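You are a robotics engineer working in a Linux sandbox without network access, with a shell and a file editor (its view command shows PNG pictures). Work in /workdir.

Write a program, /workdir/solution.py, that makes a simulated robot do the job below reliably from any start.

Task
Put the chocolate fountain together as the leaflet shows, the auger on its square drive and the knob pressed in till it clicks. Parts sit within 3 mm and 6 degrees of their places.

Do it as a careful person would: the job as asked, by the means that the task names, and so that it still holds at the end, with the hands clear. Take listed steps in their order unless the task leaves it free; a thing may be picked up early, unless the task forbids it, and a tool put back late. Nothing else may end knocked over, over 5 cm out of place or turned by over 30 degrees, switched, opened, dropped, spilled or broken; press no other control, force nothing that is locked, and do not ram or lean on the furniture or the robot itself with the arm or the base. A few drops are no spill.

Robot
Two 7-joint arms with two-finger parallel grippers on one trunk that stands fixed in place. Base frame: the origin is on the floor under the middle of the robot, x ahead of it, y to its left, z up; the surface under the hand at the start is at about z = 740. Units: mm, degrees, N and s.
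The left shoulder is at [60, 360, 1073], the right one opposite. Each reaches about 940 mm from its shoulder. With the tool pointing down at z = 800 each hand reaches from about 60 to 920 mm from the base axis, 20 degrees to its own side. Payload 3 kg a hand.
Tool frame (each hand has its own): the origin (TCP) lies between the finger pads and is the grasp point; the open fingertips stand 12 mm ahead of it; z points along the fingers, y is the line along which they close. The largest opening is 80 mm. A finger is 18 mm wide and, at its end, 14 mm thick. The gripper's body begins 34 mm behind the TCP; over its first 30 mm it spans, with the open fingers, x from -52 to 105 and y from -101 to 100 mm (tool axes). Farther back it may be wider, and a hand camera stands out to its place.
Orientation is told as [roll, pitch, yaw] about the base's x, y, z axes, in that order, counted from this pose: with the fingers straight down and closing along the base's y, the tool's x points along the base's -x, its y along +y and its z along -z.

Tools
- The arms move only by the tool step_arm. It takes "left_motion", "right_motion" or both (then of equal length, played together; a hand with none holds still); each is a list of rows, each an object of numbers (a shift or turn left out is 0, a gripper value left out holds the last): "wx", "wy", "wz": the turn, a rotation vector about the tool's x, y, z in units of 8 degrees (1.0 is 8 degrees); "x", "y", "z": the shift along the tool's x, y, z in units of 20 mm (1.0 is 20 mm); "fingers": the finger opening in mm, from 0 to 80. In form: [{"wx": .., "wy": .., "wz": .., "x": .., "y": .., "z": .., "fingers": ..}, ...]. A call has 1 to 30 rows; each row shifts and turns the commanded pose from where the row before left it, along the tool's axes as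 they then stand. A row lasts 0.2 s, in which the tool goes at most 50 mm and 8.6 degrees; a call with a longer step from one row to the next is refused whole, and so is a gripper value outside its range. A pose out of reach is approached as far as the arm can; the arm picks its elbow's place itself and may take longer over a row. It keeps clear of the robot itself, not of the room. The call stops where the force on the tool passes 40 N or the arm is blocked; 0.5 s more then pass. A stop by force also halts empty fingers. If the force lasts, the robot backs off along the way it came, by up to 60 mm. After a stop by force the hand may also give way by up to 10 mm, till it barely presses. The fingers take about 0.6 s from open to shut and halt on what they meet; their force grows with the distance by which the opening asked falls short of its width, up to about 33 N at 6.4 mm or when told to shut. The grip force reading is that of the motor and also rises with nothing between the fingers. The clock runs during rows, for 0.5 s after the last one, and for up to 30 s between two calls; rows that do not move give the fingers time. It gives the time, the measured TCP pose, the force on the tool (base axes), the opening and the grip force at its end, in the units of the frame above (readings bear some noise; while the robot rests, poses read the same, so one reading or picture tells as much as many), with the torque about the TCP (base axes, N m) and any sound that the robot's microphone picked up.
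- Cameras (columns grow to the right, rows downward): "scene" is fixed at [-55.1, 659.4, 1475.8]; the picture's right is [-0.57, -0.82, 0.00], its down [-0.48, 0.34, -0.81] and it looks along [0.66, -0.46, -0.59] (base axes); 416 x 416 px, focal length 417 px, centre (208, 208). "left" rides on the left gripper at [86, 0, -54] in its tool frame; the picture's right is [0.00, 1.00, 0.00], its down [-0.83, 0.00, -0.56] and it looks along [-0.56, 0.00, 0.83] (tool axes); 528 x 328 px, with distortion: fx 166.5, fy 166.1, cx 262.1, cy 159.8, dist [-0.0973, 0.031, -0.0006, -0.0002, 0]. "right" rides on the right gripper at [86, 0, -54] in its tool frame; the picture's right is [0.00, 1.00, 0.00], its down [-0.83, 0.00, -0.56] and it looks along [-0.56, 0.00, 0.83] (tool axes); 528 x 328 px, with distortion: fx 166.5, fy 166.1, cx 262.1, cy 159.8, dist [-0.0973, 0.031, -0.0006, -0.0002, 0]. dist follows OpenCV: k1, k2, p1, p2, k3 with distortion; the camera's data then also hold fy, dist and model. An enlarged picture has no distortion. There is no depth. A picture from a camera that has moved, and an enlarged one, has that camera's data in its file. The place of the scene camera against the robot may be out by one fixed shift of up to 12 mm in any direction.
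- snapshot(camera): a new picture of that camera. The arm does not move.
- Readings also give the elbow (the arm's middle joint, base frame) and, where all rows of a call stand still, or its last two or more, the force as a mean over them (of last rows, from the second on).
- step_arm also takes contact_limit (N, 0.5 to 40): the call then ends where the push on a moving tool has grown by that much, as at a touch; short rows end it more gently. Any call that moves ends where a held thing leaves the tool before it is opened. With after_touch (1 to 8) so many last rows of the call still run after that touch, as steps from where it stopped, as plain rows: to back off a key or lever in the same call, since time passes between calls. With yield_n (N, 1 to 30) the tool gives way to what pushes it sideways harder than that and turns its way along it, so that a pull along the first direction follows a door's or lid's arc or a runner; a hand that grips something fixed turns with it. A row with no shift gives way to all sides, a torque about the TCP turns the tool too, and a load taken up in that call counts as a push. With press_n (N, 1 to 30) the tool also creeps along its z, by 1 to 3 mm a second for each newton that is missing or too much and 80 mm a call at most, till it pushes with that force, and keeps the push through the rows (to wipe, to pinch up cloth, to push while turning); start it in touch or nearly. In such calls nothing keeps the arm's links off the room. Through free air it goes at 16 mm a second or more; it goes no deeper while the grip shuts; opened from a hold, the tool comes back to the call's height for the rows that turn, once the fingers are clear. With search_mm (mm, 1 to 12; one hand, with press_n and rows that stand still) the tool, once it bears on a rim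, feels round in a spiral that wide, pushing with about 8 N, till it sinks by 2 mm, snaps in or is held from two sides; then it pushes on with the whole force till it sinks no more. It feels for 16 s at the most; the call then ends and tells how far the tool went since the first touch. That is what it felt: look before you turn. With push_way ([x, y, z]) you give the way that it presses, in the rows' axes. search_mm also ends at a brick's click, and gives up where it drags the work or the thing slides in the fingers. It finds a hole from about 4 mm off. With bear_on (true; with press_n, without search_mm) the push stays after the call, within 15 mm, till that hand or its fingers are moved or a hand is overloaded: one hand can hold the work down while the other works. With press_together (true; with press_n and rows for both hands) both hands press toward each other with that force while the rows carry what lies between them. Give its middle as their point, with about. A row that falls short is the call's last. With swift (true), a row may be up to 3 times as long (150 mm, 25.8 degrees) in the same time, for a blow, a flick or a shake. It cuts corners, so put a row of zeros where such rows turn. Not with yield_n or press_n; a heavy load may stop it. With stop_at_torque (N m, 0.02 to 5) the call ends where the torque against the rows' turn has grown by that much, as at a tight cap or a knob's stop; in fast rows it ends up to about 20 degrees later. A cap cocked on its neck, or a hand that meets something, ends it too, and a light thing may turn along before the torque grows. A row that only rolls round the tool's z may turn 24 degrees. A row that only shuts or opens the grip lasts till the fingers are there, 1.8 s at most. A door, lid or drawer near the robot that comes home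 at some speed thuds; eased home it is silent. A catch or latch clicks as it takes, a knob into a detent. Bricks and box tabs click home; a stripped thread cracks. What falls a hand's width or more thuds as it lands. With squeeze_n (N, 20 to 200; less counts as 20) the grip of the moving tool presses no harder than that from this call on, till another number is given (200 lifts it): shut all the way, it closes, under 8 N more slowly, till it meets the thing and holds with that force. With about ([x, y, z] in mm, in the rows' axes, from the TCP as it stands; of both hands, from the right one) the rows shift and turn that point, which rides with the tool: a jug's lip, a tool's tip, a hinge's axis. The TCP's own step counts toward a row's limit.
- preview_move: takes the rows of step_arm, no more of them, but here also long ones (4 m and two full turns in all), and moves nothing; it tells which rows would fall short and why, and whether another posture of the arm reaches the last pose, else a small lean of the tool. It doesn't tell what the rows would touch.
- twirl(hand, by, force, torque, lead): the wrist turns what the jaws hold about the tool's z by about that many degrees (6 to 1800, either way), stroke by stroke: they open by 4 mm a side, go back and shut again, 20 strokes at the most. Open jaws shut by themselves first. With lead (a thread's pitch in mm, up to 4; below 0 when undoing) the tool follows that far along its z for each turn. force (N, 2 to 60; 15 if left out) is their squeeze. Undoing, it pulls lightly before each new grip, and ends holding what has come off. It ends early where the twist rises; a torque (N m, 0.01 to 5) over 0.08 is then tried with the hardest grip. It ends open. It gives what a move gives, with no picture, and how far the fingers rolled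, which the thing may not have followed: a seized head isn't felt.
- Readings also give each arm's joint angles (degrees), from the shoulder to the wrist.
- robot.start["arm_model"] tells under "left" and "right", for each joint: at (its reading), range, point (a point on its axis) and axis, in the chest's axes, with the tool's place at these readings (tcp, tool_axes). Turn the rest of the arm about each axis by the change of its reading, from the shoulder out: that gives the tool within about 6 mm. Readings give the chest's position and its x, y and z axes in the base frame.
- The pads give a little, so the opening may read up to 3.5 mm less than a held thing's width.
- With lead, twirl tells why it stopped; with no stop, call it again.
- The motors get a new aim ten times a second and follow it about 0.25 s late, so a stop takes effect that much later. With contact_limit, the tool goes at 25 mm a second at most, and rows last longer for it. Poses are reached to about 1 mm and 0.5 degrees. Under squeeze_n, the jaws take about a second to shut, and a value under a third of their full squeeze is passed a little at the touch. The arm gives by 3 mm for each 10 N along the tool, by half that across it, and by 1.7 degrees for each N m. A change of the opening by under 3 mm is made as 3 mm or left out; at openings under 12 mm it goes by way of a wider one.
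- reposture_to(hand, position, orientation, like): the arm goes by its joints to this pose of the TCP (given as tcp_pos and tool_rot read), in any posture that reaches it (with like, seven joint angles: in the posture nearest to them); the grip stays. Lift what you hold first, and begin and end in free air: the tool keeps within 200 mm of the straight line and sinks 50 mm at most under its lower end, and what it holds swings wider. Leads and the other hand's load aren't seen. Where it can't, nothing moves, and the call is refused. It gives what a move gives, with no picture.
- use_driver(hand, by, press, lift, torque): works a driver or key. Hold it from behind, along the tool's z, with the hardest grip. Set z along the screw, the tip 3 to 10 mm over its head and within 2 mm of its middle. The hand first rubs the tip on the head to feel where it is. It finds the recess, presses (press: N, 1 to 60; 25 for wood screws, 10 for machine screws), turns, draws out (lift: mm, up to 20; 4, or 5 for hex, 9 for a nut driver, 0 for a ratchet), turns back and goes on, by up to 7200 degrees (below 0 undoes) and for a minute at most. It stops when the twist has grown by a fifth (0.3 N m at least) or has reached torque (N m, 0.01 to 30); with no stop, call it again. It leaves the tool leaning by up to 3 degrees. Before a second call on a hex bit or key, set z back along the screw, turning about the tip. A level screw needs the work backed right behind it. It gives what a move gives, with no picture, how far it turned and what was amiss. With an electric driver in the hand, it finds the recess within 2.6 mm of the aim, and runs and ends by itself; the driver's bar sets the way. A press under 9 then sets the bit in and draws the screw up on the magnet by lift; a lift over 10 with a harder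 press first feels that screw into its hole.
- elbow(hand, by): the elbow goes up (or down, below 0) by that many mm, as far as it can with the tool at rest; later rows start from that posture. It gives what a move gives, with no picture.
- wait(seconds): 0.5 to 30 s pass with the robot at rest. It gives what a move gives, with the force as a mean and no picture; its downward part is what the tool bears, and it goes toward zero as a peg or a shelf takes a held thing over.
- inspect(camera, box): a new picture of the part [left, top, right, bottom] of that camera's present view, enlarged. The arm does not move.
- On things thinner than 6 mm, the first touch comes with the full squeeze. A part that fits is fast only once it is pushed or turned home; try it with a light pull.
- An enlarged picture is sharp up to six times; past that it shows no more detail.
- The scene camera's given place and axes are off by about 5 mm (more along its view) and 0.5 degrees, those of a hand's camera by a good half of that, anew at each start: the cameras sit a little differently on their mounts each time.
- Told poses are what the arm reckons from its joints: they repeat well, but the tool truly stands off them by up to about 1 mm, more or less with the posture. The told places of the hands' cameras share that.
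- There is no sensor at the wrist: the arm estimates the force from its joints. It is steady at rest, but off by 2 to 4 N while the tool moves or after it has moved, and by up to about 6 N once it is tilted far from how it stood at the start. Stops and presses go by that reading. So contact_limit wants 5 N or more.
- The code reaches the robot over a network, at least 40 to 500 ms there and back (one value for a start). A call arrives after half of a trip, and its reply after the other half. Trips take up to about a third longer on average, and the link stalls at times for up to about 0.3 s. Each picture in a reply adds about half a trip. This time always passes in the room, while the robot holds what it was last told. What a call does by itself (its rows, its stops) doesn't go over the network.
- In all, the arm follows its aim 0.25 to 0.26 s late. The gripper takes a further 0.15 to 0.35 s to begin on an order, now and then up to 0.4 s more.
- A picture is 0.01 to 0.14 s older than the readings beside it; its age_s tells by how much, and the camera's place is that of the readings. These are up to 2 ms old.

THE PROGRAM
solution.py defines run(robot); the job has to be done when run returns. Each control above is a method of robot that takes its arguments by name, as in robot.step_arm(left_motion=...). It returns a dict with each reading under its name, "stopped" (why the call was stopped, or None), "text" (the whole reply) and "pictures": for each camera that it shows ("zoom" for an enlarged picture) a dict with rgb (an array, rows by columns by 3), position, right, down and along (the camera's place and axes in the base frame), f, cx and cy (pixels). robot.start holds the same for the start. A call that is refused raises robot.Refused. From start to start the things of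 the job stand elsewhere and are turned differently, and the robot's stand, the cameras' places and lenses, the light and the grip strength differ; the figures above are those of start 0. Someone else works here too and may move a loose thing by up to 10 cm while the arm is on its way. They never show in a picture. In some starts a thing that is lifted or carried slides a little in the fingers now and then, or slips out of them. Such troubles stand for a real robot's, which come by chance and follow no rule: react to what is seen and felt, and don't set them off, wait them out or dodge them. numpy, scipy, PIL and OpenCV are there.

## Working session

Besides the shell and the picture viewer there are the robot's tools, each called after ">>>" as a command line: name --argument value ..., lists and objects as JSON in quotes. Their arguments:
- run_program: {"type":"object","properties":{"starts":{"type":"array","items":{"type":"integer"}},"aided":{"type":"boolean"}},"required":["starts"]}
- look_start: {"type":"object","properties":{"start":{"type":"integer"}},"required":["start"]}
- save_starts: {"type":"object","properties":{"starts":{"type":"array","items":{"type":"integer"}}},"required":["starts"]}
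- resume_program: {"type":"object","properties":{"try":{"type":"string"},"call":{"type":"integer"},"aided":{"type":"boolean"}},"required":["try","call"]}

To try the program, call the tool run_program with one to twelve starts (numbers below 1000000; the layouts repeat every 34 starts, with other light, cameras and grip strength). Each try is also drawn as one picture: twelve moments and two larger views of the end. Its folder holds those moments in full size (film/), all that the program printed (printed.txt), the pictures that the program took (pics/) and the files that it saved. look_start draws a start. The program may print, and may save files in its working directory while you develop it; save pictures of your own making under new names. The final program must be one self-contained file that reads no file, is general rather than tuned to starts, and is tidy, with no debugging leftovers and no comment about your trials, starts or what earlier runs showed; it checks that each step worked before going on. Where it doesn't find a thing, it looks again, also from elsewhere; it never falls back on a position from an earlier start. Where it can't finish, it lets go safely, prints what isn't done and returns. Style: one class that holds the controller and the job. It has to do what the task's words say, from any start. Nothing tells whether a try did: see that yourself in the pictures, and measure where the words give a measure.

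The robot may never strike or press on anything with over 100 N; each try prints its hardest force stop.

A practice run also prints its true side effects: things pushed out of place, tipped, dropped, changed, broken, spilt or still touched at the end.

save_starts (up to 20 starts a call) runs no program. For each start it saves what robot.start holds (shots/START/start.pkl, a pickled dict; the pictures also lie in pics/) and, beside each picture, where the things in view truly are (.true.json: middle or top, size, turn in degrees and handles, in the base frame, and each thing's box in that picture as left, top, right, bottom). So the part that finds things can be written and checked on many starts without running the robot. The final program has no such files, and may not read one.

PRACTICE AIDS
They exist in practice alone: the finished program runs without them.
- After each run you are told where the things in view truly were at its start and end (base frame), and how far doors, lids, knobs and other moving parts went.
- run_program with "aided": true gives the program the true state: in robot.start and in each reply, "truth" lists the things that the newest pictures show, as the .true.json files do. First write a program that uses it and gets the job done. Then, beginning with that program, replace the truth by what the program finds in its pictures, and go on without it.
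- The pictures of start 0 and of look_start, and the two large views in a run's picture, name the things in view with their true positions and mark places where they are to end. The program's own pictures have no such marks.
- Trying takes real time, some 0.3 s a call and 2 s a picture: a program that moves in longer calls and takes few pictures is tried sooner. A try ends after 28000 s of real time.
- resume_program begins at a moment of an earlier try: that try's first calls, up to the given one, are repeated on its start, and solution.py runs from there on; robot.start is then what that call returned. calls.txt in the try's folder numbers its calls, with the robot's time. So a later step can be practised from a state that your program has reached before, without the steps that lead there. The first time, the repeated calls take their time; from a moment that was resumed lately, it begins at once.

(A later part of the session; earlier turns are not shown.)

```bash
cd /workdir && ls && ls runs && wc -l src/*.py && cat build.sh lg.sh && cat src/a_head.py src/b_geom.py
```

```text
build.sh
cal0.npy
cal0.py
dbg.py
e1.py
e2.py
e3.py
e4.py
lay.py
layouts.txt
lg.sh
lib0.py
m1.py
m2.py
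m3.py
m4.py
m_all.py
meas.py
mk.sh
mkres.py
mont.py
off.py
ov.py
pics
runs
shots
show.py
solution.py
src
start0
t_fit.py
t_knob.py
t_knob2.py
t_leaf.py
t_plan.py
t_sweep.py
vis0.py
002_start1
005_start0
006_start0
007_start0
008_start0
009_start1
009_start10
009_start11
009_start12
009_start2
009_start3
009_start4
009_start5
009_start6
009_start7
009_start8
009_start9
010_start0
010_start2
011_start0
012_start0
012_start5
013_start0
013_start5
014_start5
015_start5
016_start0
016_start1
016_start2
016_start3
016_start4
016_start6
  205 src/a_head.py
  123 src/b_geom.py
  255 src/c_vis.py
  120 src/d_mot.py
  148 src/e_look.py
   98 src/f_plan.py
  191 src/g_job.py
   50 src/h_top.py
 1190 total
#!/bin/bash
# usage: build.sh [mainfile]  (dev build with logging)
cd /workdir; cat src/*.py dbg.py ${1:-m_all.py} > solution.py; python3 -c "import ast;ast.parse(open('solution.py').read())"
#!/bin/bash
# lg.sh run [from-pattern] : log from pattern on
awk -v p="${2:-PLAN}" '$0~p{f=1} f' /workdir/runs/$1/log.txt | grep -vE '^(  File|    [a-z~ ^]|Traceback|>> park)' | cut -c1-200
"""Put the chocolate fountain together with two arms and their hand cameras.

Each part is found by matching its known outline to the pictures, taken by a grip that clears its
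neighbours, measured again in the fingers, lowered onto the fountain by feel and checked by eye.
Units are mm, degrees and N. A pose is [x, y, z, roll, pitch, yaw]; a frame is a 4 x 4 matrix.
"""
import itertools

import cv2
import numpy as np
from scipy.optimize import least_squares
from scipy.spatial.transform import Rotation

TABLE = 740.0
SIDE = {"left": 1, "right": -1}
OTHER = {"left": "right", "right": "left"}
DOWN = np.diag([-1.0, 1.0, -1.0, 1.0])
UP = np.array([0.0, 0.0, 1.0])
PARK = {hand: np.array([340.0, 470 * side, 1080, 0, 0, 0]) for hand, side in SIDE.items()}
OPEN = 80.0
RELEASE = 10.0  # how much wider than a part the fingers open to let it go
LOOK = 65.0  # height over a grip from which the thing is measured
HOVER = 22.0  # height over the fountain at which a part is lined up
KNOB_HOLD = 33.0  # where along the knob the fingers take it
SLIDE_COST = 0.0
PITCHES = (0, -12, -24, -34, 15)

# How the colour changes across an edge, going outward, as weights on red, green and blue.
ANY = (0, 0, 0)
DARK_IN = (0.33, 0.33, 0.33)
BRIGHT_IN = (-0.33, -0.33, -0.33)
RED_IN = (-1, 1, 0)
RED_OUT = (1, -1, 0)
WOOD_IN = (-0.7, 0, 0.7)


def tier_shape(bore, rim):
    collar = bore + 3.5
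    return dict(
        profile=[(bore, 16), (bore + 6, 0), (rim, 0), (rim - 1, 3), (0.6 * rim + 0.4 * collar, 13),
                 (collar, 19), (collar, 32), (bore, 32)],
        rings=[(bore, 32, DARK_IN), (collar, 32, ANY)],
        marks=[(bore, 32, DARK_IN), (bore, 32, DARK_IN), (rim - 4, 5, BRIGHT_IN)])


def stand_shape(half, height):
    return dict(profile=[(0, 0), (half, 0), (half, height), (0, height)], square=True,
                squares=[(half, height, ANY), (half, 0, ANY)], silhouette=WOOD_IN, marks=[(1.12 * half, height - 4, WOOD_IN)],
                blur=5, turns=range(0, 90, 3))


# Things in their own frames. profile: (radius, height) corners of the solid. rings, squares: level
# edges (radius, height, colour). walls: cylinders (radius, bottom, top, colour) whose sides show.
# marks: rings that still show in a wide picture. turns: the yaws that look different.
SHAPES = {
    "base": dict(
        profile=[(0, 0), (78, 0), (78, 35), (70, 50), (50.2, 50), (50.2, 58), (48, 58), (46, 54),
                 (46, 50), (4, 50), (4, 74), (2, 77), (0, 77)],
        rings=[(48.0, 58, DARK_IN), (50.2, 58, RED_OUT)],
        marks=[(76, 40, RED_IN), (52, 54, RED_OUT), (45, 54, RED_IN)]),
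    "drive": dict(
        profile=[(0, 50), (4, 50), (4, 74), (2.5, 77), (0, 77)], square=True,
        squares=[(2.5, 77, ANY), (4, 74, ANY)], turns=range(0, 90, 4)),
    "basin": dict(
        profile=[(7.4, 0), (46, 0), (48, 9), (88.2, 28), (88.2, 34), (85.2, 34), (84, 30),
                 (42, 11.5), (42, 4), (29.6, 4), (29.6, 26), (27.8, 26), (26, 22), (26, 4), (7.4, 4)],
        rings=[(88.2, 34, ANY), (29.6, 26, ANY), (7.4, 4, ANY), (42, 11.5, ANY)],
        marks=[(88, 34, BRIGHT_IN), (88, 34, ANY), (42, 11.5, ANY)]),
    "auger stand": stand_shape(40, 22),
    "knob stand": stand_shape(30, 20),
    "auger": dict(
        profile=[(0, 0), (10, 0), (10, 30), (4.5, 30), (4.5, 146.5), (2, 150), (0, 150)],
        hull=[(0, 0), (10, 0), (10, 136), (4.5, 136), (4.5, 150), (0, 150)],
        rings=[(10, 0, ANY), (4.5, 146.5, ANY), (2, 150, ANY)], walls=[(10, 0, 30, ANY), (4.5, 138, 146.5, ANY)], helix=True, enough=0.4),
    "column": dict(
        profile=[(11, 0), (25.5, 0), (25.5, 57), (22.5, 57), (22.5, 94), (19.5, 94), (19.5, 131),
                 (16.5, 131), (16.5, 167), (15.5, 168), (11, 168)],
        rings=[(11.1, 168, DARK_IN), (16.5, 167, ANY), (19.5, 130, ANY), (22.5, 93, ANY),
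               (25.5, 56.8, ANY), (25.5, 0, ANY)],
        walls=[(16.5, 131, 167, ANY), (19.5, 94, 130, ANY), (22.5, 57, 93, ANY), (25.5, 0, 57, ANY)],
        marks=[(11, 168, DARK_IN), (17, 168, BRIGHT_IN)], blur=1),
    "large tier": tier_shape(23, 68),
    "middle tier": tier_shape(20, 56),
    "small tier": tier_shape(17, 44),
    "crown": dict(
        profile=[(17, 0), (20, 0), (20, 12), (28.1, 19), (28.1, 27), (25, 27), (25, 19), (18.2, 12.8),
                 (6.6, 12.8), (6, 9), (17, 9)],
        rings=[(28.1, 27, ANY), (25, 27, ANY), (6.6, 12.8, ANY), (18.2, 12.8, ANY)],
        marks=[(28, 27, BRIGHT_IN), (28, 27, BRIGHT_IN), (7, 12.8, DARK_IN)]),
    "knob": dict(
        profile=[(0, 0), (4.7, 0), (5.7, 1.2), (5.7, 9), (11, 9), (11, 35), (6, 39), (0, 39)],
        rings=[(4.7, 0, ANY), (5.7, 1.2, ANY), (11, 9, ANY), (11, 35, ANY), (6, 39, ANY)],
        walls=[(5.7, 1.2, 9, ANY), (11, 9, 35, ANY)], silhouette=ANY,
        marks=[(13, 11, DARK_IN)], blur=2.5, turns=range(0, 360, 15), enough=0.35),
    "tub": dict(profile=[(0, 0), (57, 0), (57, 110), (0, 110)], rings=[(56, 108, RED_IN)],
                marks=[(56, 106, RED_IN)]),
}

# The leaflet's steps. onto: what the part is aimed at. seat: its foot's height over the table when
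# home. entry: that height where it first meets the fountain. tip: how low the fingertips take it.
STEPS = {
    "basin": dict(onto="base", seat=50, entry=77, tip=16.5, width=59, spare=8, pitches=(0, -10, 10)),
    "auger": dict(onto="drive", seat=54, entry=77, tip=112, width=20),
    "column": dict(onto="basin", seat=54, entry=204, tip=140, width=33),
    "large tier": dict(onto="column", seat=94, entry=222, tip=21, width=53, slides=70),
    "middle tier": dict(onto="column", seat=131.3, entry=222, tip=21, width=47, slides=35),
    "small tier": dict(onto="column", seat=168, entry=222, tip=21, width=41, slides=5),
    "crown": dict(onto="column", seat=212.7, entry=222, tip=14, width=56),
    "knob": dict(onto="crown", seat=217, entry=240, width=22, slides=4, pitches=(45, 55)),
}
SOUGHT = ("base", "basin", "auger stand", "knob stand", "crown", "large tier", "middle tier",
          "small tier", "column", "tub", "knob")
LEAFLET_HALF, LEAFLET_TOP, LEAFLET_LEAN, WALL_BEHIND = 210.0, 265.0, np.radians(30), 200.0
CELL, PAD = 0.25, 110.0


def frame_at(point, yaw=0.0, pitch=0.0, roll=0.0):
    frame = np.eye(4)
    frame[:3, :3] = Rotation.from_euler("xyz", [roll, pitch, yaw], degrees=True).as_matrix()
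    frame[:3, 3] = point
    return frame


def tool_frames(poses):
    poses = np.atleast_2d(poses)
    frames = np.tile(np.eye(4), (len(poses), 1, 1))
    frames[:, :3, :3] = Rotation.from_euler("xyz", poses[:, 3:], degrees=True).as_matrix()
    frames[:, :3, 3] = poses[:, :3]
    return frames @ DOWN


def tool_frame(pose):
    return tool_frames(pose)[0]


def carry(frame, points):
    """Points given in a frame (or in each of a stack of frames), in the frame's parent."""
    origin = frame[:3, 3] if frame.ndim == 2 else frame[:, None, :3, 3]
    return np.asarray(points, float) @ np.swapaxes(frame[..., :3, :3], -1, -2) + origin


def local(frame, points):
    return (points - frame[:3, 3]) @ frame[:3, :3]


def shifted(frame, shift):
    return frame_at(shift) @ frame


def moved(pose, shift):
    return pose + np.r_[shift, 0, 0, 0]


def unit(vectors):
    return vectors / (np.linalg.norm(vectors, axis=-1, keepdims=True) + 1e-9)


def wrap(angle, period=360.0):
    return (angle + period / 2) % period - period / 2


def heading(vector):
    return np.degrees(np.arctan2(vector[..., 1], vector[..., 0]))


def lean(frame):
    return np.degrees(np.arccos(np.clip(frame[2, 2], -1, 1)))


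def radius_of(name):
    return max(radius for radius, _ in SHAPES[name]["profile"])


def middle_of(name, frame):
    return carry(frame, UP * max(z for _, z in SHAPES[name]["profile"]) / 2)


def resting(name, point, yaw):
    """A thing's frame on the table; the knob lies on its side, its peg toward yaw."""
    if name == "knob":
        return frame_at([point[0], point[1], TABLE + 11], yaw, -90) @ frame_at(-19.5 * UP)
    return frame_at([point[0], point[1], TABLE], yaw)


class Fountain:
    def __init__(self, robot):
        self.robot = robot
        self.reading = robot.start
        self.yaw = {hand: robot.start[hand + "_tool_rot"][2] for hand in SIDE}
        self.shoulder = {hand: np.add(robot.start["arm_model"][hand]["point"][1],
                                      robot.start["chest position"]) for hand in SIDE}
        self.lens = {hand: robot.start["pictures"][hand] for hand in SIDE}
        self.mount = {hand: np.linalg.inv(self.tool(hand)) @ self.camera_frame(self.lens[hand])
                      for hand in SIDE}
        self.trim = {hand: np.eye(4) for hand in SIDE}
        self.fields = {}
        self.place = {}
        self.held = {}
        self.calibrated = set()
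        self.leaflet_match = 0.5
        self.turned = {}
        self.clicked = False
        self.proof = {}
        self.stack = ["base"]

    # ---- solids and free room ----

    def field(self, name, kind):
        """Signed distance from a thing's profile, on a grid of radius and height."""
        if (name, kind) not in self.fields:
            corners = np.array(SHAPES[name].get(kind, SHAPES[name]["profile"]), float) + [0, PAD]
            width, height = ((corners.max(0) + PAD) / CELL).astype(int)
            solid = np.zeros((height, width), np.uint8)
            cv2.fillPoly(solid, [np.round(corners / CELL).astype(np.int32)], 1)
            outside, inside = (cv2.distanceTransform(m, cv2.DIST_L2, 5) for m in (1 - solid, solid))
            self.fields[name, kind] = (outside - np.maximum(inside - 1, 0)) * CELL
        return self.fields[name, kind]

    def distance(self, name, frame, points, kind="profile"):
        x, y, z = np.moveaxis(local(frame, points), -1, 0)
        if name == "leaflet":
            front = z * np.sin(LEAFLET_LEAN) - x * np.cos(LEAFLET_LEAN)
            return np.maximum.reduce([front, np.abs(y) - LEAFLET_HALF - 10, z - LEAFLET_TOP])
        radius = np.maximum(abs(x), abs(y)) if SHAPES[name].get("square") else np.hypot(x, y)
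        field = self.field(name, kind)
        rows = np.clip((z + PAD) / CELL + 0.5, 0, field.shape[0] - 1).astype(int)
        return field[rows, np.minimum(radius / CELL + 0.5, field.shape[1] - 1).astype(int)]

    @staticmethod
    def hand_balls(opening):
        """The gripper and wrist as balls (x, y, z, radius) in the tool frame."""
        half, grid = opening / 2, itertools.product
        balls = [(x, s * (half + y), z, 4) for x, s, y, z in grid((-5, 0, 5), (-1, 1), (4, 10), (8, 2, -4))]
        balls += [(x, s * (half + y), z, 7) for x, s, (y, z) in grid((-4, 4), (-1, 1), ((14, -13), (19, -25)))]
        balls += [(x, y, -44, 10) for x, y in grid((-10, 0, 10), np.linspace(-92, 92, 17))]
        balls += [(0, y, z, 23) for y, z in grid(np.linspace(-82, 82, 7), (-64, -86))]
        balls += [(-38, 0, -64, 19), (-38, 0, -85, 19), (93, 0, -63, 19), (68, 0, -75, 10), (45, 0, -85, 10),
                  (0, 0, -137, 48), (-45, 45, -130, 26), (-45, -45, -130, 26), (0, 0, -195, 56), (0, 0, -245, 52)]
        return np.array(balls, float)

    @staticmethod
    def skin(name, frame):
        """Points spread over a thing's surface."""
        corners = np.array(SHAPES[name].get("hull", SHAPES[name]["profile"]), float)
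        points = []
        for a, b in zip(corners, np.roll(corners, 1, 0)):
            for radius, z in np.linspace(a, b, int(np.linalg.norm(b - a) / 18) + 1, endpoint=False):
                turn = np.linspace(0, 2 * np.pi, int(radius / 3) + 4, endpoint=False)
                points += [(radius * np.cos(t), radius * np.sin(t), z) for t in turn]
        return carry(frame, points)

    def posture(self, hand, poses):
        """Elbow and wrist for each pose, with the elbow up, and whether the joints allow it."""
        poses = np.atleast_2d(poses)
        frames, shoulder = tool_frames(poses), self.shoulder[hand]
        along = frames[:, :3, 2]
        flange = frames[:, :3, 3] - 207 * along
        forearm = unit(flange - shoulder)
        for _ in range(4):
            out = unit(forearm - along * (forearm * along).sum(1, keepdims=True))
            wrist = flange - 88 * out
            span = np.linalg.norm(wrist - shoulder, axis=1, keepdims=True)
            line = (wrist - shoulder) / span
            rise = unit(UP - line * line[:, 2:])
            part = np.clip((span ** 2 + 326.6 ** 2 - 392.8 ** 2) / (2 * span), -326.6, 326.6)
            height = np.sqrt(326.6 ** 2 - part ** 2)
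            elbow = shoulder + part * line + height * rise
            dip = np.arctan2(height, span - part) + np.radians(12.1)
            forearm = np.cos(dip) * line - np.sin(dip) * rise
        twist = np.degrees(np.arctan2(-(out * frames[:, :3, 1]).sum(1), -(out * frames[:, :3, 0]).sum(1)))
        rough = poses[:, 5] - heading(wrist - shoulder)
        twist = SIDE[hand] * (rough + wrap(twist - rough))
        bend = np.degrees(np.arccos(np.clip((forearm * along).sum(1), -1, 1)))
        allowed = (span[:, 0] < 708) & (span[:, 0] > 230) & (twist > -195) & (twist < 100)
        return elbow, wrist, allowed & (bend > 12) & (bend < 150)

    def arm_balls(self, hand, poses, opening):
        elbow, wrist, allowed = self.posture(hand, poses)
        tool = self.hand_balls(opening)
        centres = carry(tool_frames(poses), tool[:, :3])
        share = np.linspace(0, 1, 9)[None, :, None]
        forearm = wrist[:, None] * (1 - share) + elbow[:, None] * share
        return np.hstack([centres, forearm]), np.r_[tool[:, 3], np.full(9, 68.0)], allowed

    def room(self, hand, poses, opening=OPEN, load=None, skip=(), floor=0.0, far=None):
        """The gap that arm and load (name, grip) leave at each pose; far below 0 out of reach.

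        The things in skip are left out, and the gap to the table counts as larger by floor.
        The other hand is at the pose far, or else parked.
        """
        poses = np.atleast_2d(poses)
        centres, radii, allowed = self.arm_balls(hand, poses, opening)
        result, centres = np.full(len(poses), -1000.0), centres[allowed]
        if not allowed.any():
            return result
        far_centres, far_radii, _ = self.arm_balls(OTHER[hand], PARK[OTHER[hand]] if far is None else far, OPEN)
        big, far_big = radii > 15, far_radii > 15
        apart = np.linalg.norm(centres[:, big, None] - far_centres[0, far_big], axis=-1)
        gaps = [(apart - radii[big, None] - far_radii[far_big]).min((1, 2)) - 25]
        if load:
            extra = carry(tool_frames(poses[allowed]), self.skin(*load))
            centres, radii = np.hstack([centres, extra]), np.r_[radii, np.zeros(extra.shape[1])]
        gaps.append((centres[..., 2] - radii).min(1) - TABLE + floor)
        if "leaflet" in self.place:
            gaps.append(self.place["leaflet"][0, 3] + WALL_BEHIND - (centres[..., 0] + radii).max(1))
        gaps += [(self.distance(name, frame, centres, "hull") - radii).min(1)
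                 for name, frame in self.place.items() if name not in skip]
        result[allowed] = np.min(gaps, axis=0)
        return result

    @staticmethod
    def path(corners, stride=15.0, turn=6.0):
        """Poses along straight legs through the corners, the first corner left out."""
        legs = []
        for a, b in zip(corners, corners[1:]):
            count = max(np.linalg.norm(b[:3] - a[:3]) / stride, np.abs(b[3:] - a[3:]).sum() / turn, 1)
            legs.append(np.linspace(a, b, int(np.ceil(count)) + 1)[1:])
        return np.vstack(legs)

    def azimuth(self, hand, point):
        return float(heading(np.asarray(point[:3]) - self.shoulder[hand]))

    def pose_for(self, hand, frame):
        """A tool frame as a pose, its yaw within the turn that this wrist can make."""
        angles = Rotation.from_matrix((frame @ DOWN)[:3, :3]).as_euler("xyz", degrees=True)
        middle = self.azimuth(hand, frame[:3, 3]) - 47 * SIDE[hand]
        return np.r_[frame[:3, 3], angles[:2], middle + wrap(angles[2] - middle)]
```

```bash
cd /workdir && cat src/c_vis.py src/d_mot.py
```

```text
    # ---- pictures ----

    @staticmethod
    def camera_frame(picture):
        u, _, vt = np.linalg.svd(np.stack([picture[axis] for axis in ("right", "down", "along")], 1))
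        frame = frame_at(picture["position"])
        frame[:3, :3] = u @ vt
        return frame

    @staticmethod
    def project(view, points):
        x, y, z = np.moveaxis(local(view["frame"], points), -1, 0)
        z = np.maximum(z, 1.0)
        x, y = x / z, y / z
        if view.get("dist") is not None:
            k1, k2, p1, p2, _ = view["dist"]
            square = np.minimum(x * x + y * y, 6.0)
            bulge = 1 + square * (k1 + k2 * square)
            x, y = (x * bulge + 2 * p1 * x * y + p2 * (square + 2 * x * x),
                    y * bulge + 2 * p2 * x * y + p1 * (square + 2 * y * y))
        return np.stack([view["cx"] - 0.5 + view["f"] * x, view["cy"] - 0.5 + view.get("fy", view["f"]) * y], -1)

    def develop(self, hand, picture):
        """A picture with its true camera frame and its colour gradients."""
        told = self.camera_frame(picture)
        view = dict(picture, told=told, frame=told @ self.trim[hand], hand=hand,
                    tool=self.tool(hand), opening=self.opening(hand))
        view["tone"] = 16 * np.sqrt(picture["rgb"].astype(np.float32) + 4)
        smooth = cv2.GaussianBlur(view["tone"], (0, 0), 1.0)
        view["slope"] = [cv2.Sobel(smooth, cv2.CV_32F, dx, 1 - dx) / 8 for dx in (1, 0)]
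        view["noise"] = max(0.8, 3 * float(np.median(np.abs(view["slope"][0]))))
        return view

    def wide_view(self, hand):
        return self.develop(hand, self.robot.snapshot(camera=hand)["pictures"][hand])

    def close_view(self, hand, points, margin):
        """An enlarged picture that holds the points and margin mm around them, or None."""
        lens = self.lens_at(hand, self.pose(hand))
        around = np.vstack([np.eye(3)[:2], -np.eye(3)[:2]]) * margin
        pixels = self.project(lens, (points[:, None] + around).reshape(-1, 3))
        size = np.array(lens["rgb"].shape[1::-1])
        middle = (pixels.min(0) + pixels.max(0)) / 2
        half = np.maximum(np.ptp(pixels, axis=0) / 2 + 2, size / 12)
        low, high = np.clip(middle - half, 0, size).astype(int), np.clip(middle + half, 0, size).astype(int)
        if (high - low).min() < 20:
            return None
        reply = self.robot.inspect(camera=hand, box=[int(v) for v in (*low, *high)])
        return self.develop(hand, reply["pictures"]["zoom"])

    def outline(self, name, eye):
        """A thing's edges from an eye in its frame: rows of point, tangent, outward step and colour."""
        def edge(points, outward, colour):
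            outward, colour = (np.broadcast_to(v, points.shape) for v in (outward, colour))
            return np.hstack([points, unit(np.gradient(points, axis=0)), outward, colour])

        if name == "leaflet":
            slope = np.array([np.tan(LEAFLET_LEAN), 0, 1]) * LEAFLET_TOP
            ends = np.array([[0, -LEAFLET_HALF, 1], [0, LEAFLET_HALF, 1]])
            return np.vstack([edge(np.linspace(*ends, 22), [-1, 0, 0], BRIGHT_IN)] +
                             [edge(np.linspace(end, end + 0.3 * slope, 16), unit(end), BRIGHT_IN) for end in ends])
        shape, edges = SHAPES[name], []
        bearing, away = np.arctan2(eye[1], eye[0]), np.hypot(eye[0], eye[1])

        def spokes(turn):
            return np.stack([np.cos(turn), np.sin(turn), np.zeros_like(turn)], -1)

        for radius, z, colour in shape.get("rings", ()):
            out = spokes(np.linspace(0, 2 * np.pi, int(np.clip(2.5 * radius, 28, 72)), endpoint=False))
            edges.append(edge(radius * out + z * UP, out, colour))
        for half, z, colour in shape.get("squares", ()):
            for out in spokes(np.arange(4) * np.pi / 2):
                across = np.linspace(-0.85, 0.85, 14)[:, None] * np.cross(UP, out)
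                edges.append(edge(half * (out + across) + z * UP, out, colour))
        for radius, low, high, colour in shape.get("walls", ()):
            if away > 1.2 * radius:
                heights = np.linspace(low + 1, high - 1, int(np.clip((high - low) / 1.3, 6, 16)))[:, None]
                for out in spokes(bearing + np.array([-1, 1]) * np.arccos(radius / away)):
                    edges.append(edge(radius * out + heights * UP, out, colour))
        if shape.get("helix"):
            turn = np.radians(np.arange(-2460, 0, 12.0))
            out = spokes(turn)
            flight = edge(10 * out + (136.2 + 15 * turn[:, None] / (2 * np.pi)) * UP, out, ANY)
            edges.append(flight[np.abs(np.cos(turn - bearing)) < 0.6])
        edges = np.vstack(edges)
        return self.silhouette(name, edges, eye) if "silhouette" in shape else edges

    def silhouette(self, name, edges, eye):
        """Those edges that have the thing on one side only, with its colour against the ground."""
        rays = unit(edges[:, :3] - eye)
        side = unit(np.cross(rays, edges[:, 3:6]))
        line = edges[:, None, :3] + np.arange(-45, 45, 1.0)[:, None] * rays[:, None]
        plus, minus = (self.distance(name, np.eye(4), line + step * side[:, None]).min(1) for step in (1, -1))
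        edges[:, 6:9], edges[:, 9:] = side * np.sign(plus - minus)[:, None], SHAPES[name]["silhouette"]
        return edges[np.maximum(plus, minus) > 0.7]

    def in_sight(self, view, points, solids):
        """Which points neither the solids nor the hand's own fingers hide."""
        rays = view["frame"][:3, 3] - points
        steps = np.r_[np.arange(1.2, 30, 1.2), np.arange(30, 260, 3.0)]
        length = np.linalg.norm(rays, axis=1, keepdims=True)
        samples = points[:, None] + rays[:, None] * np.minimum(steps / length, 0.9)[..., None]
        clear = np.ones(len(points), bool)
        for name, frame in solids.items():
            clear &= self.distance(name, frame, samples).min(1) > -0.45
        near = points[:, None] + rays[:, None] * (1 - np.minimum(np.arange(60, 150, 3.0) / length, 1))[..., None]
        x, y, z = np.moveaxis(local(view["tool"], near), -1, 0)
        side = np.abs(y) - view["opening"] / 2
        finger = (np.abs(x) < 11) & (z < 13.5) & (side > np.where(z > -9, -1, 6)) & (side < np.where(z > -9, 16, 28))
        palm = (np.abs(x) < 22) & (z < -33) & (np.abs(y) < 105)
        pixels = self.project(view, points)
        inside = ((pixels > 4) & (pixels < np.array(view["rgb"].shape[1::-1]) - 5)).all(1)
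        return clear & inside & ~(finger | palm).any(1)

    def solids(self, view, name, frame):
        """The thing at this frame, with all else that could stand before it."""
        solids = dict(self.place)
        if view["hand"] in self.held:
            load, grip = self.load(view["hand"])
            solids[load] = view["tool"] @ grip
        solids[name] = frame
        if name == "leaflet":
            del solids[name]
        eye, middle = view["frame"][:2, 3], frame[:2, 3]
        reach = np.linalg.norm(eye - middle) + 170
        return {other: at for other, at in solids.items() if other == "leaflet"
                or np.linalg.norm(at[:2, 3] - eye) + np.linalg.norm(at[:2, 3] - middle) < reach + 90}

    def edges(self, name, frame, view):
        """The visible edge points with pixel, outward normal in the picture and colour."""
        rows = self.outline(name, local(frame, view["frame"][:3, 3]))
        points = carry(frame, rows[:, :3])
        keep = self.in_sight(view, points, self.solids(view, name, frame))
        rows, points = rows[keep], points[keep]
        pixels = self.project(view, points)
        tangent, outward = (self.project(view, points + 0.1 * rows[:, k:k + 3] @ frame[:3, :3].T) - pixels
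                            for k in (3, 6))
        normals = unit(tangent[:, ::-1] * [1, -1])
        normals *= np.where((normals * outward).sum(1, keepdims=True) < 0, -1, 1)
        return points, pixels, normals, rows[:, 9:]

    @staticmethod
    def contrast(view, pixels, normals, colours):
        """How strongly the picture changes across each edge at the pixels (samples, edges, 2)."""
        spots = np.ascontiguousarray(pixels, np.float32)
        dx, dy = (cv2.remap(slope, spots, None, cv2.INTER_LINEAR) for slope in view["slope"])
        nx, ny, colours = (v.astype(np.float32) for v in (normals[:, :1], normals[:, 1:], colours))
        across, along = dx * nx + dy * ny, dx * ny - dy * nx
        strength = np.where(colours.any(1), (across * colours).sum(-1), np.sqrt((across ** 2).mean(-1)))
        return np.maximum(strength - 0.7 * np.sqrt((along ** 2).mean(-1)), 0)

    def scan(self, name, views, frame, shifts):
        """How well the thing's edges match at each shift of the frame, from 0 to 1."""
        total, count = np.zeros(len(shifts)), 0
        for view in views:
            points, _, normals, colours = self.edges(name, frame, view)
            keep = slice(None, None, 1 + len(points) // 110)
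            if len(points):
                pixels = self.project(view, points[keep] + shifts[:, None])
                strength = self.contrast(view, pixels, normals[keep], colours[keep])
                total += (strength / (strength + 3 * view["noise"])).sum(1)
                count += strength.shape[1]
        return total / max(count, 25)

    def refine(self, name, views, frame, freedom, pivot=None):
        """Draw the frame onto the edges; gives it with the share of edge points that were met.

        freedom is how far it may be off, along and about the axes of the frame pivot.
        """
        pivot = frame_at(frame[:3, 3]) if pivot is None else pivot
        first, change, quality = frame, np.zeros(6), 0.0
        for window in (5.0, 3.5, 2.5, 2.5, 2.5):
            slopes, misses, met, count = [], [], 0, 0
            for view in views:
                points, pixels, normals, colours = self.edges(name, frame, view)
                if not len(points):
                    continue
                pull = np.stack([((self.project(view, points + 0.1 * axis) - pixels) * normals).sum(1) * 10
                                 for axis in pivot[:3, :3].T], 1)
                scale = max(1.0, 0.25 * float(np.median(np.linalg.norm(pull, axis=1))))
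                steps = np.linspace(-window, window, 41) * scale
                strength = self.contrast(view, pixels + steps[:, None, None] * normals, normals, colours)
                peak = (strength >= np.roll(strength, 1, 0)) & (strength > np.roll(strength, -1, 0))
                peak[[0, -1]] = False
                worth = peak * strength * np.exp(-(steps[:, None] / (window * scale)) ** 2)
                found = worth.max(0) > view["noise"]
                miss = steps[worth.argmax(0)]
                rows = np.hstack([pull, np.radians(np.cross(local(pivot, points), pull))])
                slopes.append(rows[found] / scale)
                misses.append(miss[found] / scale)
                met += (found & (np.abs(miss) < 1.1 * scale)).sum()
                count += len(points)
            if sum(map(len, misses)) < 12:
                return first, 0.0
            slopes, misses = np.vstack(slopes), np.concatenate(misses)
            prior, step = np.diag(1 / np.square(freedom)), np.zeros(6)
            for _ in range(6):
                weight = 40 / len(misses) / (1 + ((misses - slopes @ step) / (0.3 * window)) ** 2) ** 2
                step = np.linalg.solve(slopes.T @ (weight[:, None] * slopes) + prior,
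                                       slopes.T @ (weight * misses) - prior @ change)
            change += step
            frame = pivot @ frame_at(change[:3], *change[:2:-1]) @ np.linalg.inv(pivot) @ first
            quality = met / max(count, 40)
        return frame, quality

    def seek(self, name, views, frames, reach, freedom, axes=None, pivot=None):
        """The best fit within reach of any of the frames, searching along two axes (x and y if None)."""
        view, axes = views[0], np.eye(3)[:2] if axes is None else axes
        middle = carry(frames[0], self.outline(name, local(frames[0], view["frame"][:3, 3]))[:, :3].mean(0))
        stride = max(2.2 * np.linalg.norm(middle - view["frame"][:3, 3]) / view["f"], reach / 28)
        line = np.arange(-(reach // stride), reach // stride + 1) * stride
        shifts = np.array(list(itertools.product(line, line))) @ axes
        trials = []
        for frame in frames:
            score = self.scan(name, views, frame, shifts)
            trials.append((score.max(), shifted(frame, shifts[score.argmax()])))
        trials.sort(key=lambda trial: -trial[0])
        fits = [self.refine(name, views, frame, freedom, pivot) for _, frame in trials[:6]]
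        return max(fits, key=lambda fit: 0.3 * fit[1] + self.scan(name, views, fit[0], np.zeros((1, 3)))[0])

    def darkness(self, name, frame, view):
        """The share of a thing's outline that is in sight and has it darker than all around."""
        points, pixels, normals, _ = self.edges(name, frame, view)
        if len(points) < 12:
            return 0.0
        per_mm = view["f"] / np.linalg.norm(points.mean(0) - view["frame"][:3, 3])
        grey = cv2.GaussianBlur(view["rgb"].mean(2).astype(np.float32), (0, 0), 0.5 * per_mm)
        inside, outside = (cv2.remap(grey, np.float32(pixels + step * per_mm * normals)[None], None,
                                     cv2.INTER_LINEAR, borderMode=cv2.BORDER_REPLICATE)[0] for step in (-2, 4))
        dark = (inside < 0.9 * outside) & (inside < 0.8 * np.median(outside))
        return dark.sum() / len(self.outline(name, local(frame, view["frame"][:3, 3])))

    def sweep(self, name, view):
        """Places on the table where a wide picture shows the thing's marks, best first, with scores."""
        shape, cell = SHAPES[name], 2.0
        xs = np.arange(250, 1120, cell)
        ys = view["frame"][1, 3] + np.arange(-400, 400, cell)
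        grid = np.stack(np.meshgrid(xs, ys, indexing="ij"), -1)
        total = np.zeros(grid.shape[:2], np.float32)
        for radius, z, colour in shape["marks"]:
            pixels = self.project(view, np.dstack([grid, np.full(total.shape, TABLE + self.level(name) + z)])).astype(np.float32)
            plane = cv2.remap(view["tone"], pixels, None, cv2.INTER_LINEAR, borderMode=cv2.BORDER_REPLICATE)
            blur = shape.get("blur", 1.5)
            plane = cv2.GaussianBlur(plane @ np.float32(colour if any(colour) else DARK_IN), (0, 0), blur / cell)
            dx, dy = (cv2.Sobel(plane, cv2.CV_32F, 1 - k, k) / 8 for k in (1, 0))
            for turn in np.linspace(0, 2 * np.pi, 24, endpoint=False):
                c, s = np.float32([np.cos(turn), np.sin(turn)])
                across = dx * c + dy * s if any(colour) else np.abs(dx * c + dy * s)
                strength = np.maximum(across - 0.5 * np.abs(dx * s - dy * c), 0)
                slide = np.float32([[1, 0, -radius * s / cell], [0, 1, -radius * c / cell]])
                total += cv2.warpAffine(strength / (strength + 3), slide, total.shape[::-1])
        total /= 24 * len(shape["marks"])
        peaks = np.argwhere((total == cv2.dilate(total, np.ones((21, 21), np.uint8))) & (total > 0.15))
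        return sorted(((float(total[i, j]), np.r_[grid[i, j], TABLE]) for i, j in peaks), key=lambda p: -p[0])

    # ---- readings and moves ----

    def pose(self, hand):
        roll, pitch, yaw = self.reading[hand + "_tool_rot"]
        return np.r_[self.reading[hand + "_tcp_pos"], roll, pitch, self.yaw[hand] + wrap(yaw - self.yaw[hand])]

    def tool(self, hand):
        return tool_frame(self.pose(hand))

    def opening(self, hand):
        return self.reading[hand + "_grip_width"]

    def command(self, hand, rows, **options):
        """Play the rows; gives why they stopped early, or None."""
        self.reading = self.robot.step_arm(**{hand + "_motion": rows}, **options)
        self.yaw[hand] = self.pose(hand)[5]
        heard = [line for line in self.reading["text"].splitlines() if "heard" in line]
        self.clicked |= any("snap" in line or "click" in line for line in heard)
        if hand in self.held and (self.opening(hand) < self.held[hand]["width"] - 5
                                  or "left the tool" in (self.reading["stopped"] or "")):
            raise RuntimeError(f"the {self.held.pop(hand)['name']} slipped out of the fingers")
        return self.reading["stopped"]

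    def fingers(self, hand, opening):
        self.command(hand, [{"fingers": float(min(opening, OPEN))}, {}, {}])

    def glide(self, hand, goal, stride=40.0, **options):
        """Move straight to a pose; gives why it stopped early, or None."""
        poses = self.path([self.pose(hand), goal], stride, 7.0)
        for leg in np.array_split(poses, -(-len(poses) // 24)):
            frames = tool_frames(np.vstack([self.pose(hand), leg]))
            steps = np.linalg.inv(frames[:-1]) @ frames[1:]
            turns = Rotation.from_matrix(steps[:, :3, :3]).as_rotvec(degrees=True)
            rows = [dict(zip(("x", "y", "z", "wx", "wy", "wz"), map(float, numbers)))
                    for numbers in np.hstack([steps[:, :3, 3] / 20, turns / 8])]
            stopped = self.command(hand, rows + [{}], **options)
            if stopped:
                return stopped
        return None

    def move(self, hand, goal, stride=40.0, **options):
        """Move straight through free air, and make sure of having arrived."""
        for _ in range(3):
            stopped = self.glide(hand, goal, stride, **options)
            if stopped:
                raise RuntimeError(f"the {hand} arm was stopped: {stopped}")
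            miss = np.abs(self.pose(hand) - goal)
            if miss[:3].max() < 4 and miss[3:].max() < 2:
                return
        raise RuntimeError(f"the {hand} arm fell short")

    def settle(self, hand, goal, tolerance, tip=(0, 0, 0)):
        """Move to a pose near by, and trim it till the tool's point tip is in place."""
        if np.abs(self.pose(hand) - goal).max() > 1.5:
            self.move(hand, goal, 15.0)
        for _ in range(4):
            miss = carry(tool_frame(goal), tip) - carry(self.tool(hand), tip)
            if np.linalg.norm(miss[:2]) < tolerance and abs(miss[2]) < 1:
                break
            self.move(hand, moved(self.pose(hand), 0.8 * miss))

    def rise(self, hand, height):
        self.move(hand, moved(self.pose(hand), height * UP), 15.0)

    def retreat(self, hand):
        """Go straight up above all that stands on the table, drawing the arm in where it must."""
        pose = self.pose(hand)
        inward = unit(np.r_[self.shoulder[hand][:2] - pose[:2], 0])
        for pull in range(0, 200, 20):
            goal = moved(pose, max(1020 - pose[2], 0) * UP + pull * inward)
            if self.posture(hand, goal)[2][0]:
                return self.move(hand, goal, 25.0)
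        return self.rise(hand, 50)

    def load(self, hand):
        return (self.held[hand]["name"], self.held[hand]["grip"]) if hand in self.held else None

    def route(self, hand, goal):
        """Corners of the shortest of a few ways to the goal that leaves room, or None."""
        start = self.pose(hand)

        def gaps(poses):
            return np.maximum(self.room(hand, poses, self.opening(hand), self.load(hand),
                                        far=self.pose(OTHER[hand])), -30)

        ends = gaps([start, goal])
        ways = [[start, goal]]
        for height in max(start[2], goal[2]) + np.arange(0, 260, 35):
            up, over = (np.r_[pose[:2], height, pose[3:]] for pose in (start, goal))
            between = (up + over) / 2
            inward = unit(np.r_[self.shoulder[hand][:2] - between[:2], 0])
            ways += [[start, up, goal], [start, over, goal], [start, up, over, goal], [start, between, goal]]
            for pull in (80, 180):
                corner = moved(between, pull * inward)
                ways += [[start, corner, goal], [start, up, corner, over, goal]]
            low, high = moved(start, 45 * UP), moved(goal, 45 * UP)
            ways += [[start, low, moved(up, 110 * inward), moved(over, 110 * inward), high, goal]]
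        ways.sort(key=lambda way: len(self.path(way)))
        for margin in (35, 20, 8):
            for way in ways:
                poses = self.path(way)
                near = [gap + 0.25 * np.linalg.norm(poses[:, :3] - end[:3], axis=1) - 3
                        for gap, end in zip(ends, (start, goal))]
                if self.posture(hand, poses[2:-1].reshape(-1, 6))[2].all() and (
                        gaps(poses) >= np.minimum(margin, np.minimum(*near))).all():
                    return way[1:]
        return None

    def travel(self, hand, goal):
        way = self.route(hand, goal)
        if way is None:
            raise RuntimeError(f"no free way for the {hand} arm")
        for corner in way:
            if np.abs(corner - self.pose(hand)).max() > 2:
                self.move(hand, corner, 30.0 if hand in self.held else 45.0)

    def park(self, hand):
        if np.abs(PARK[hand] - self.pose(hand)).max() > 20:
            self.travel(hand, PARK[hand])
```

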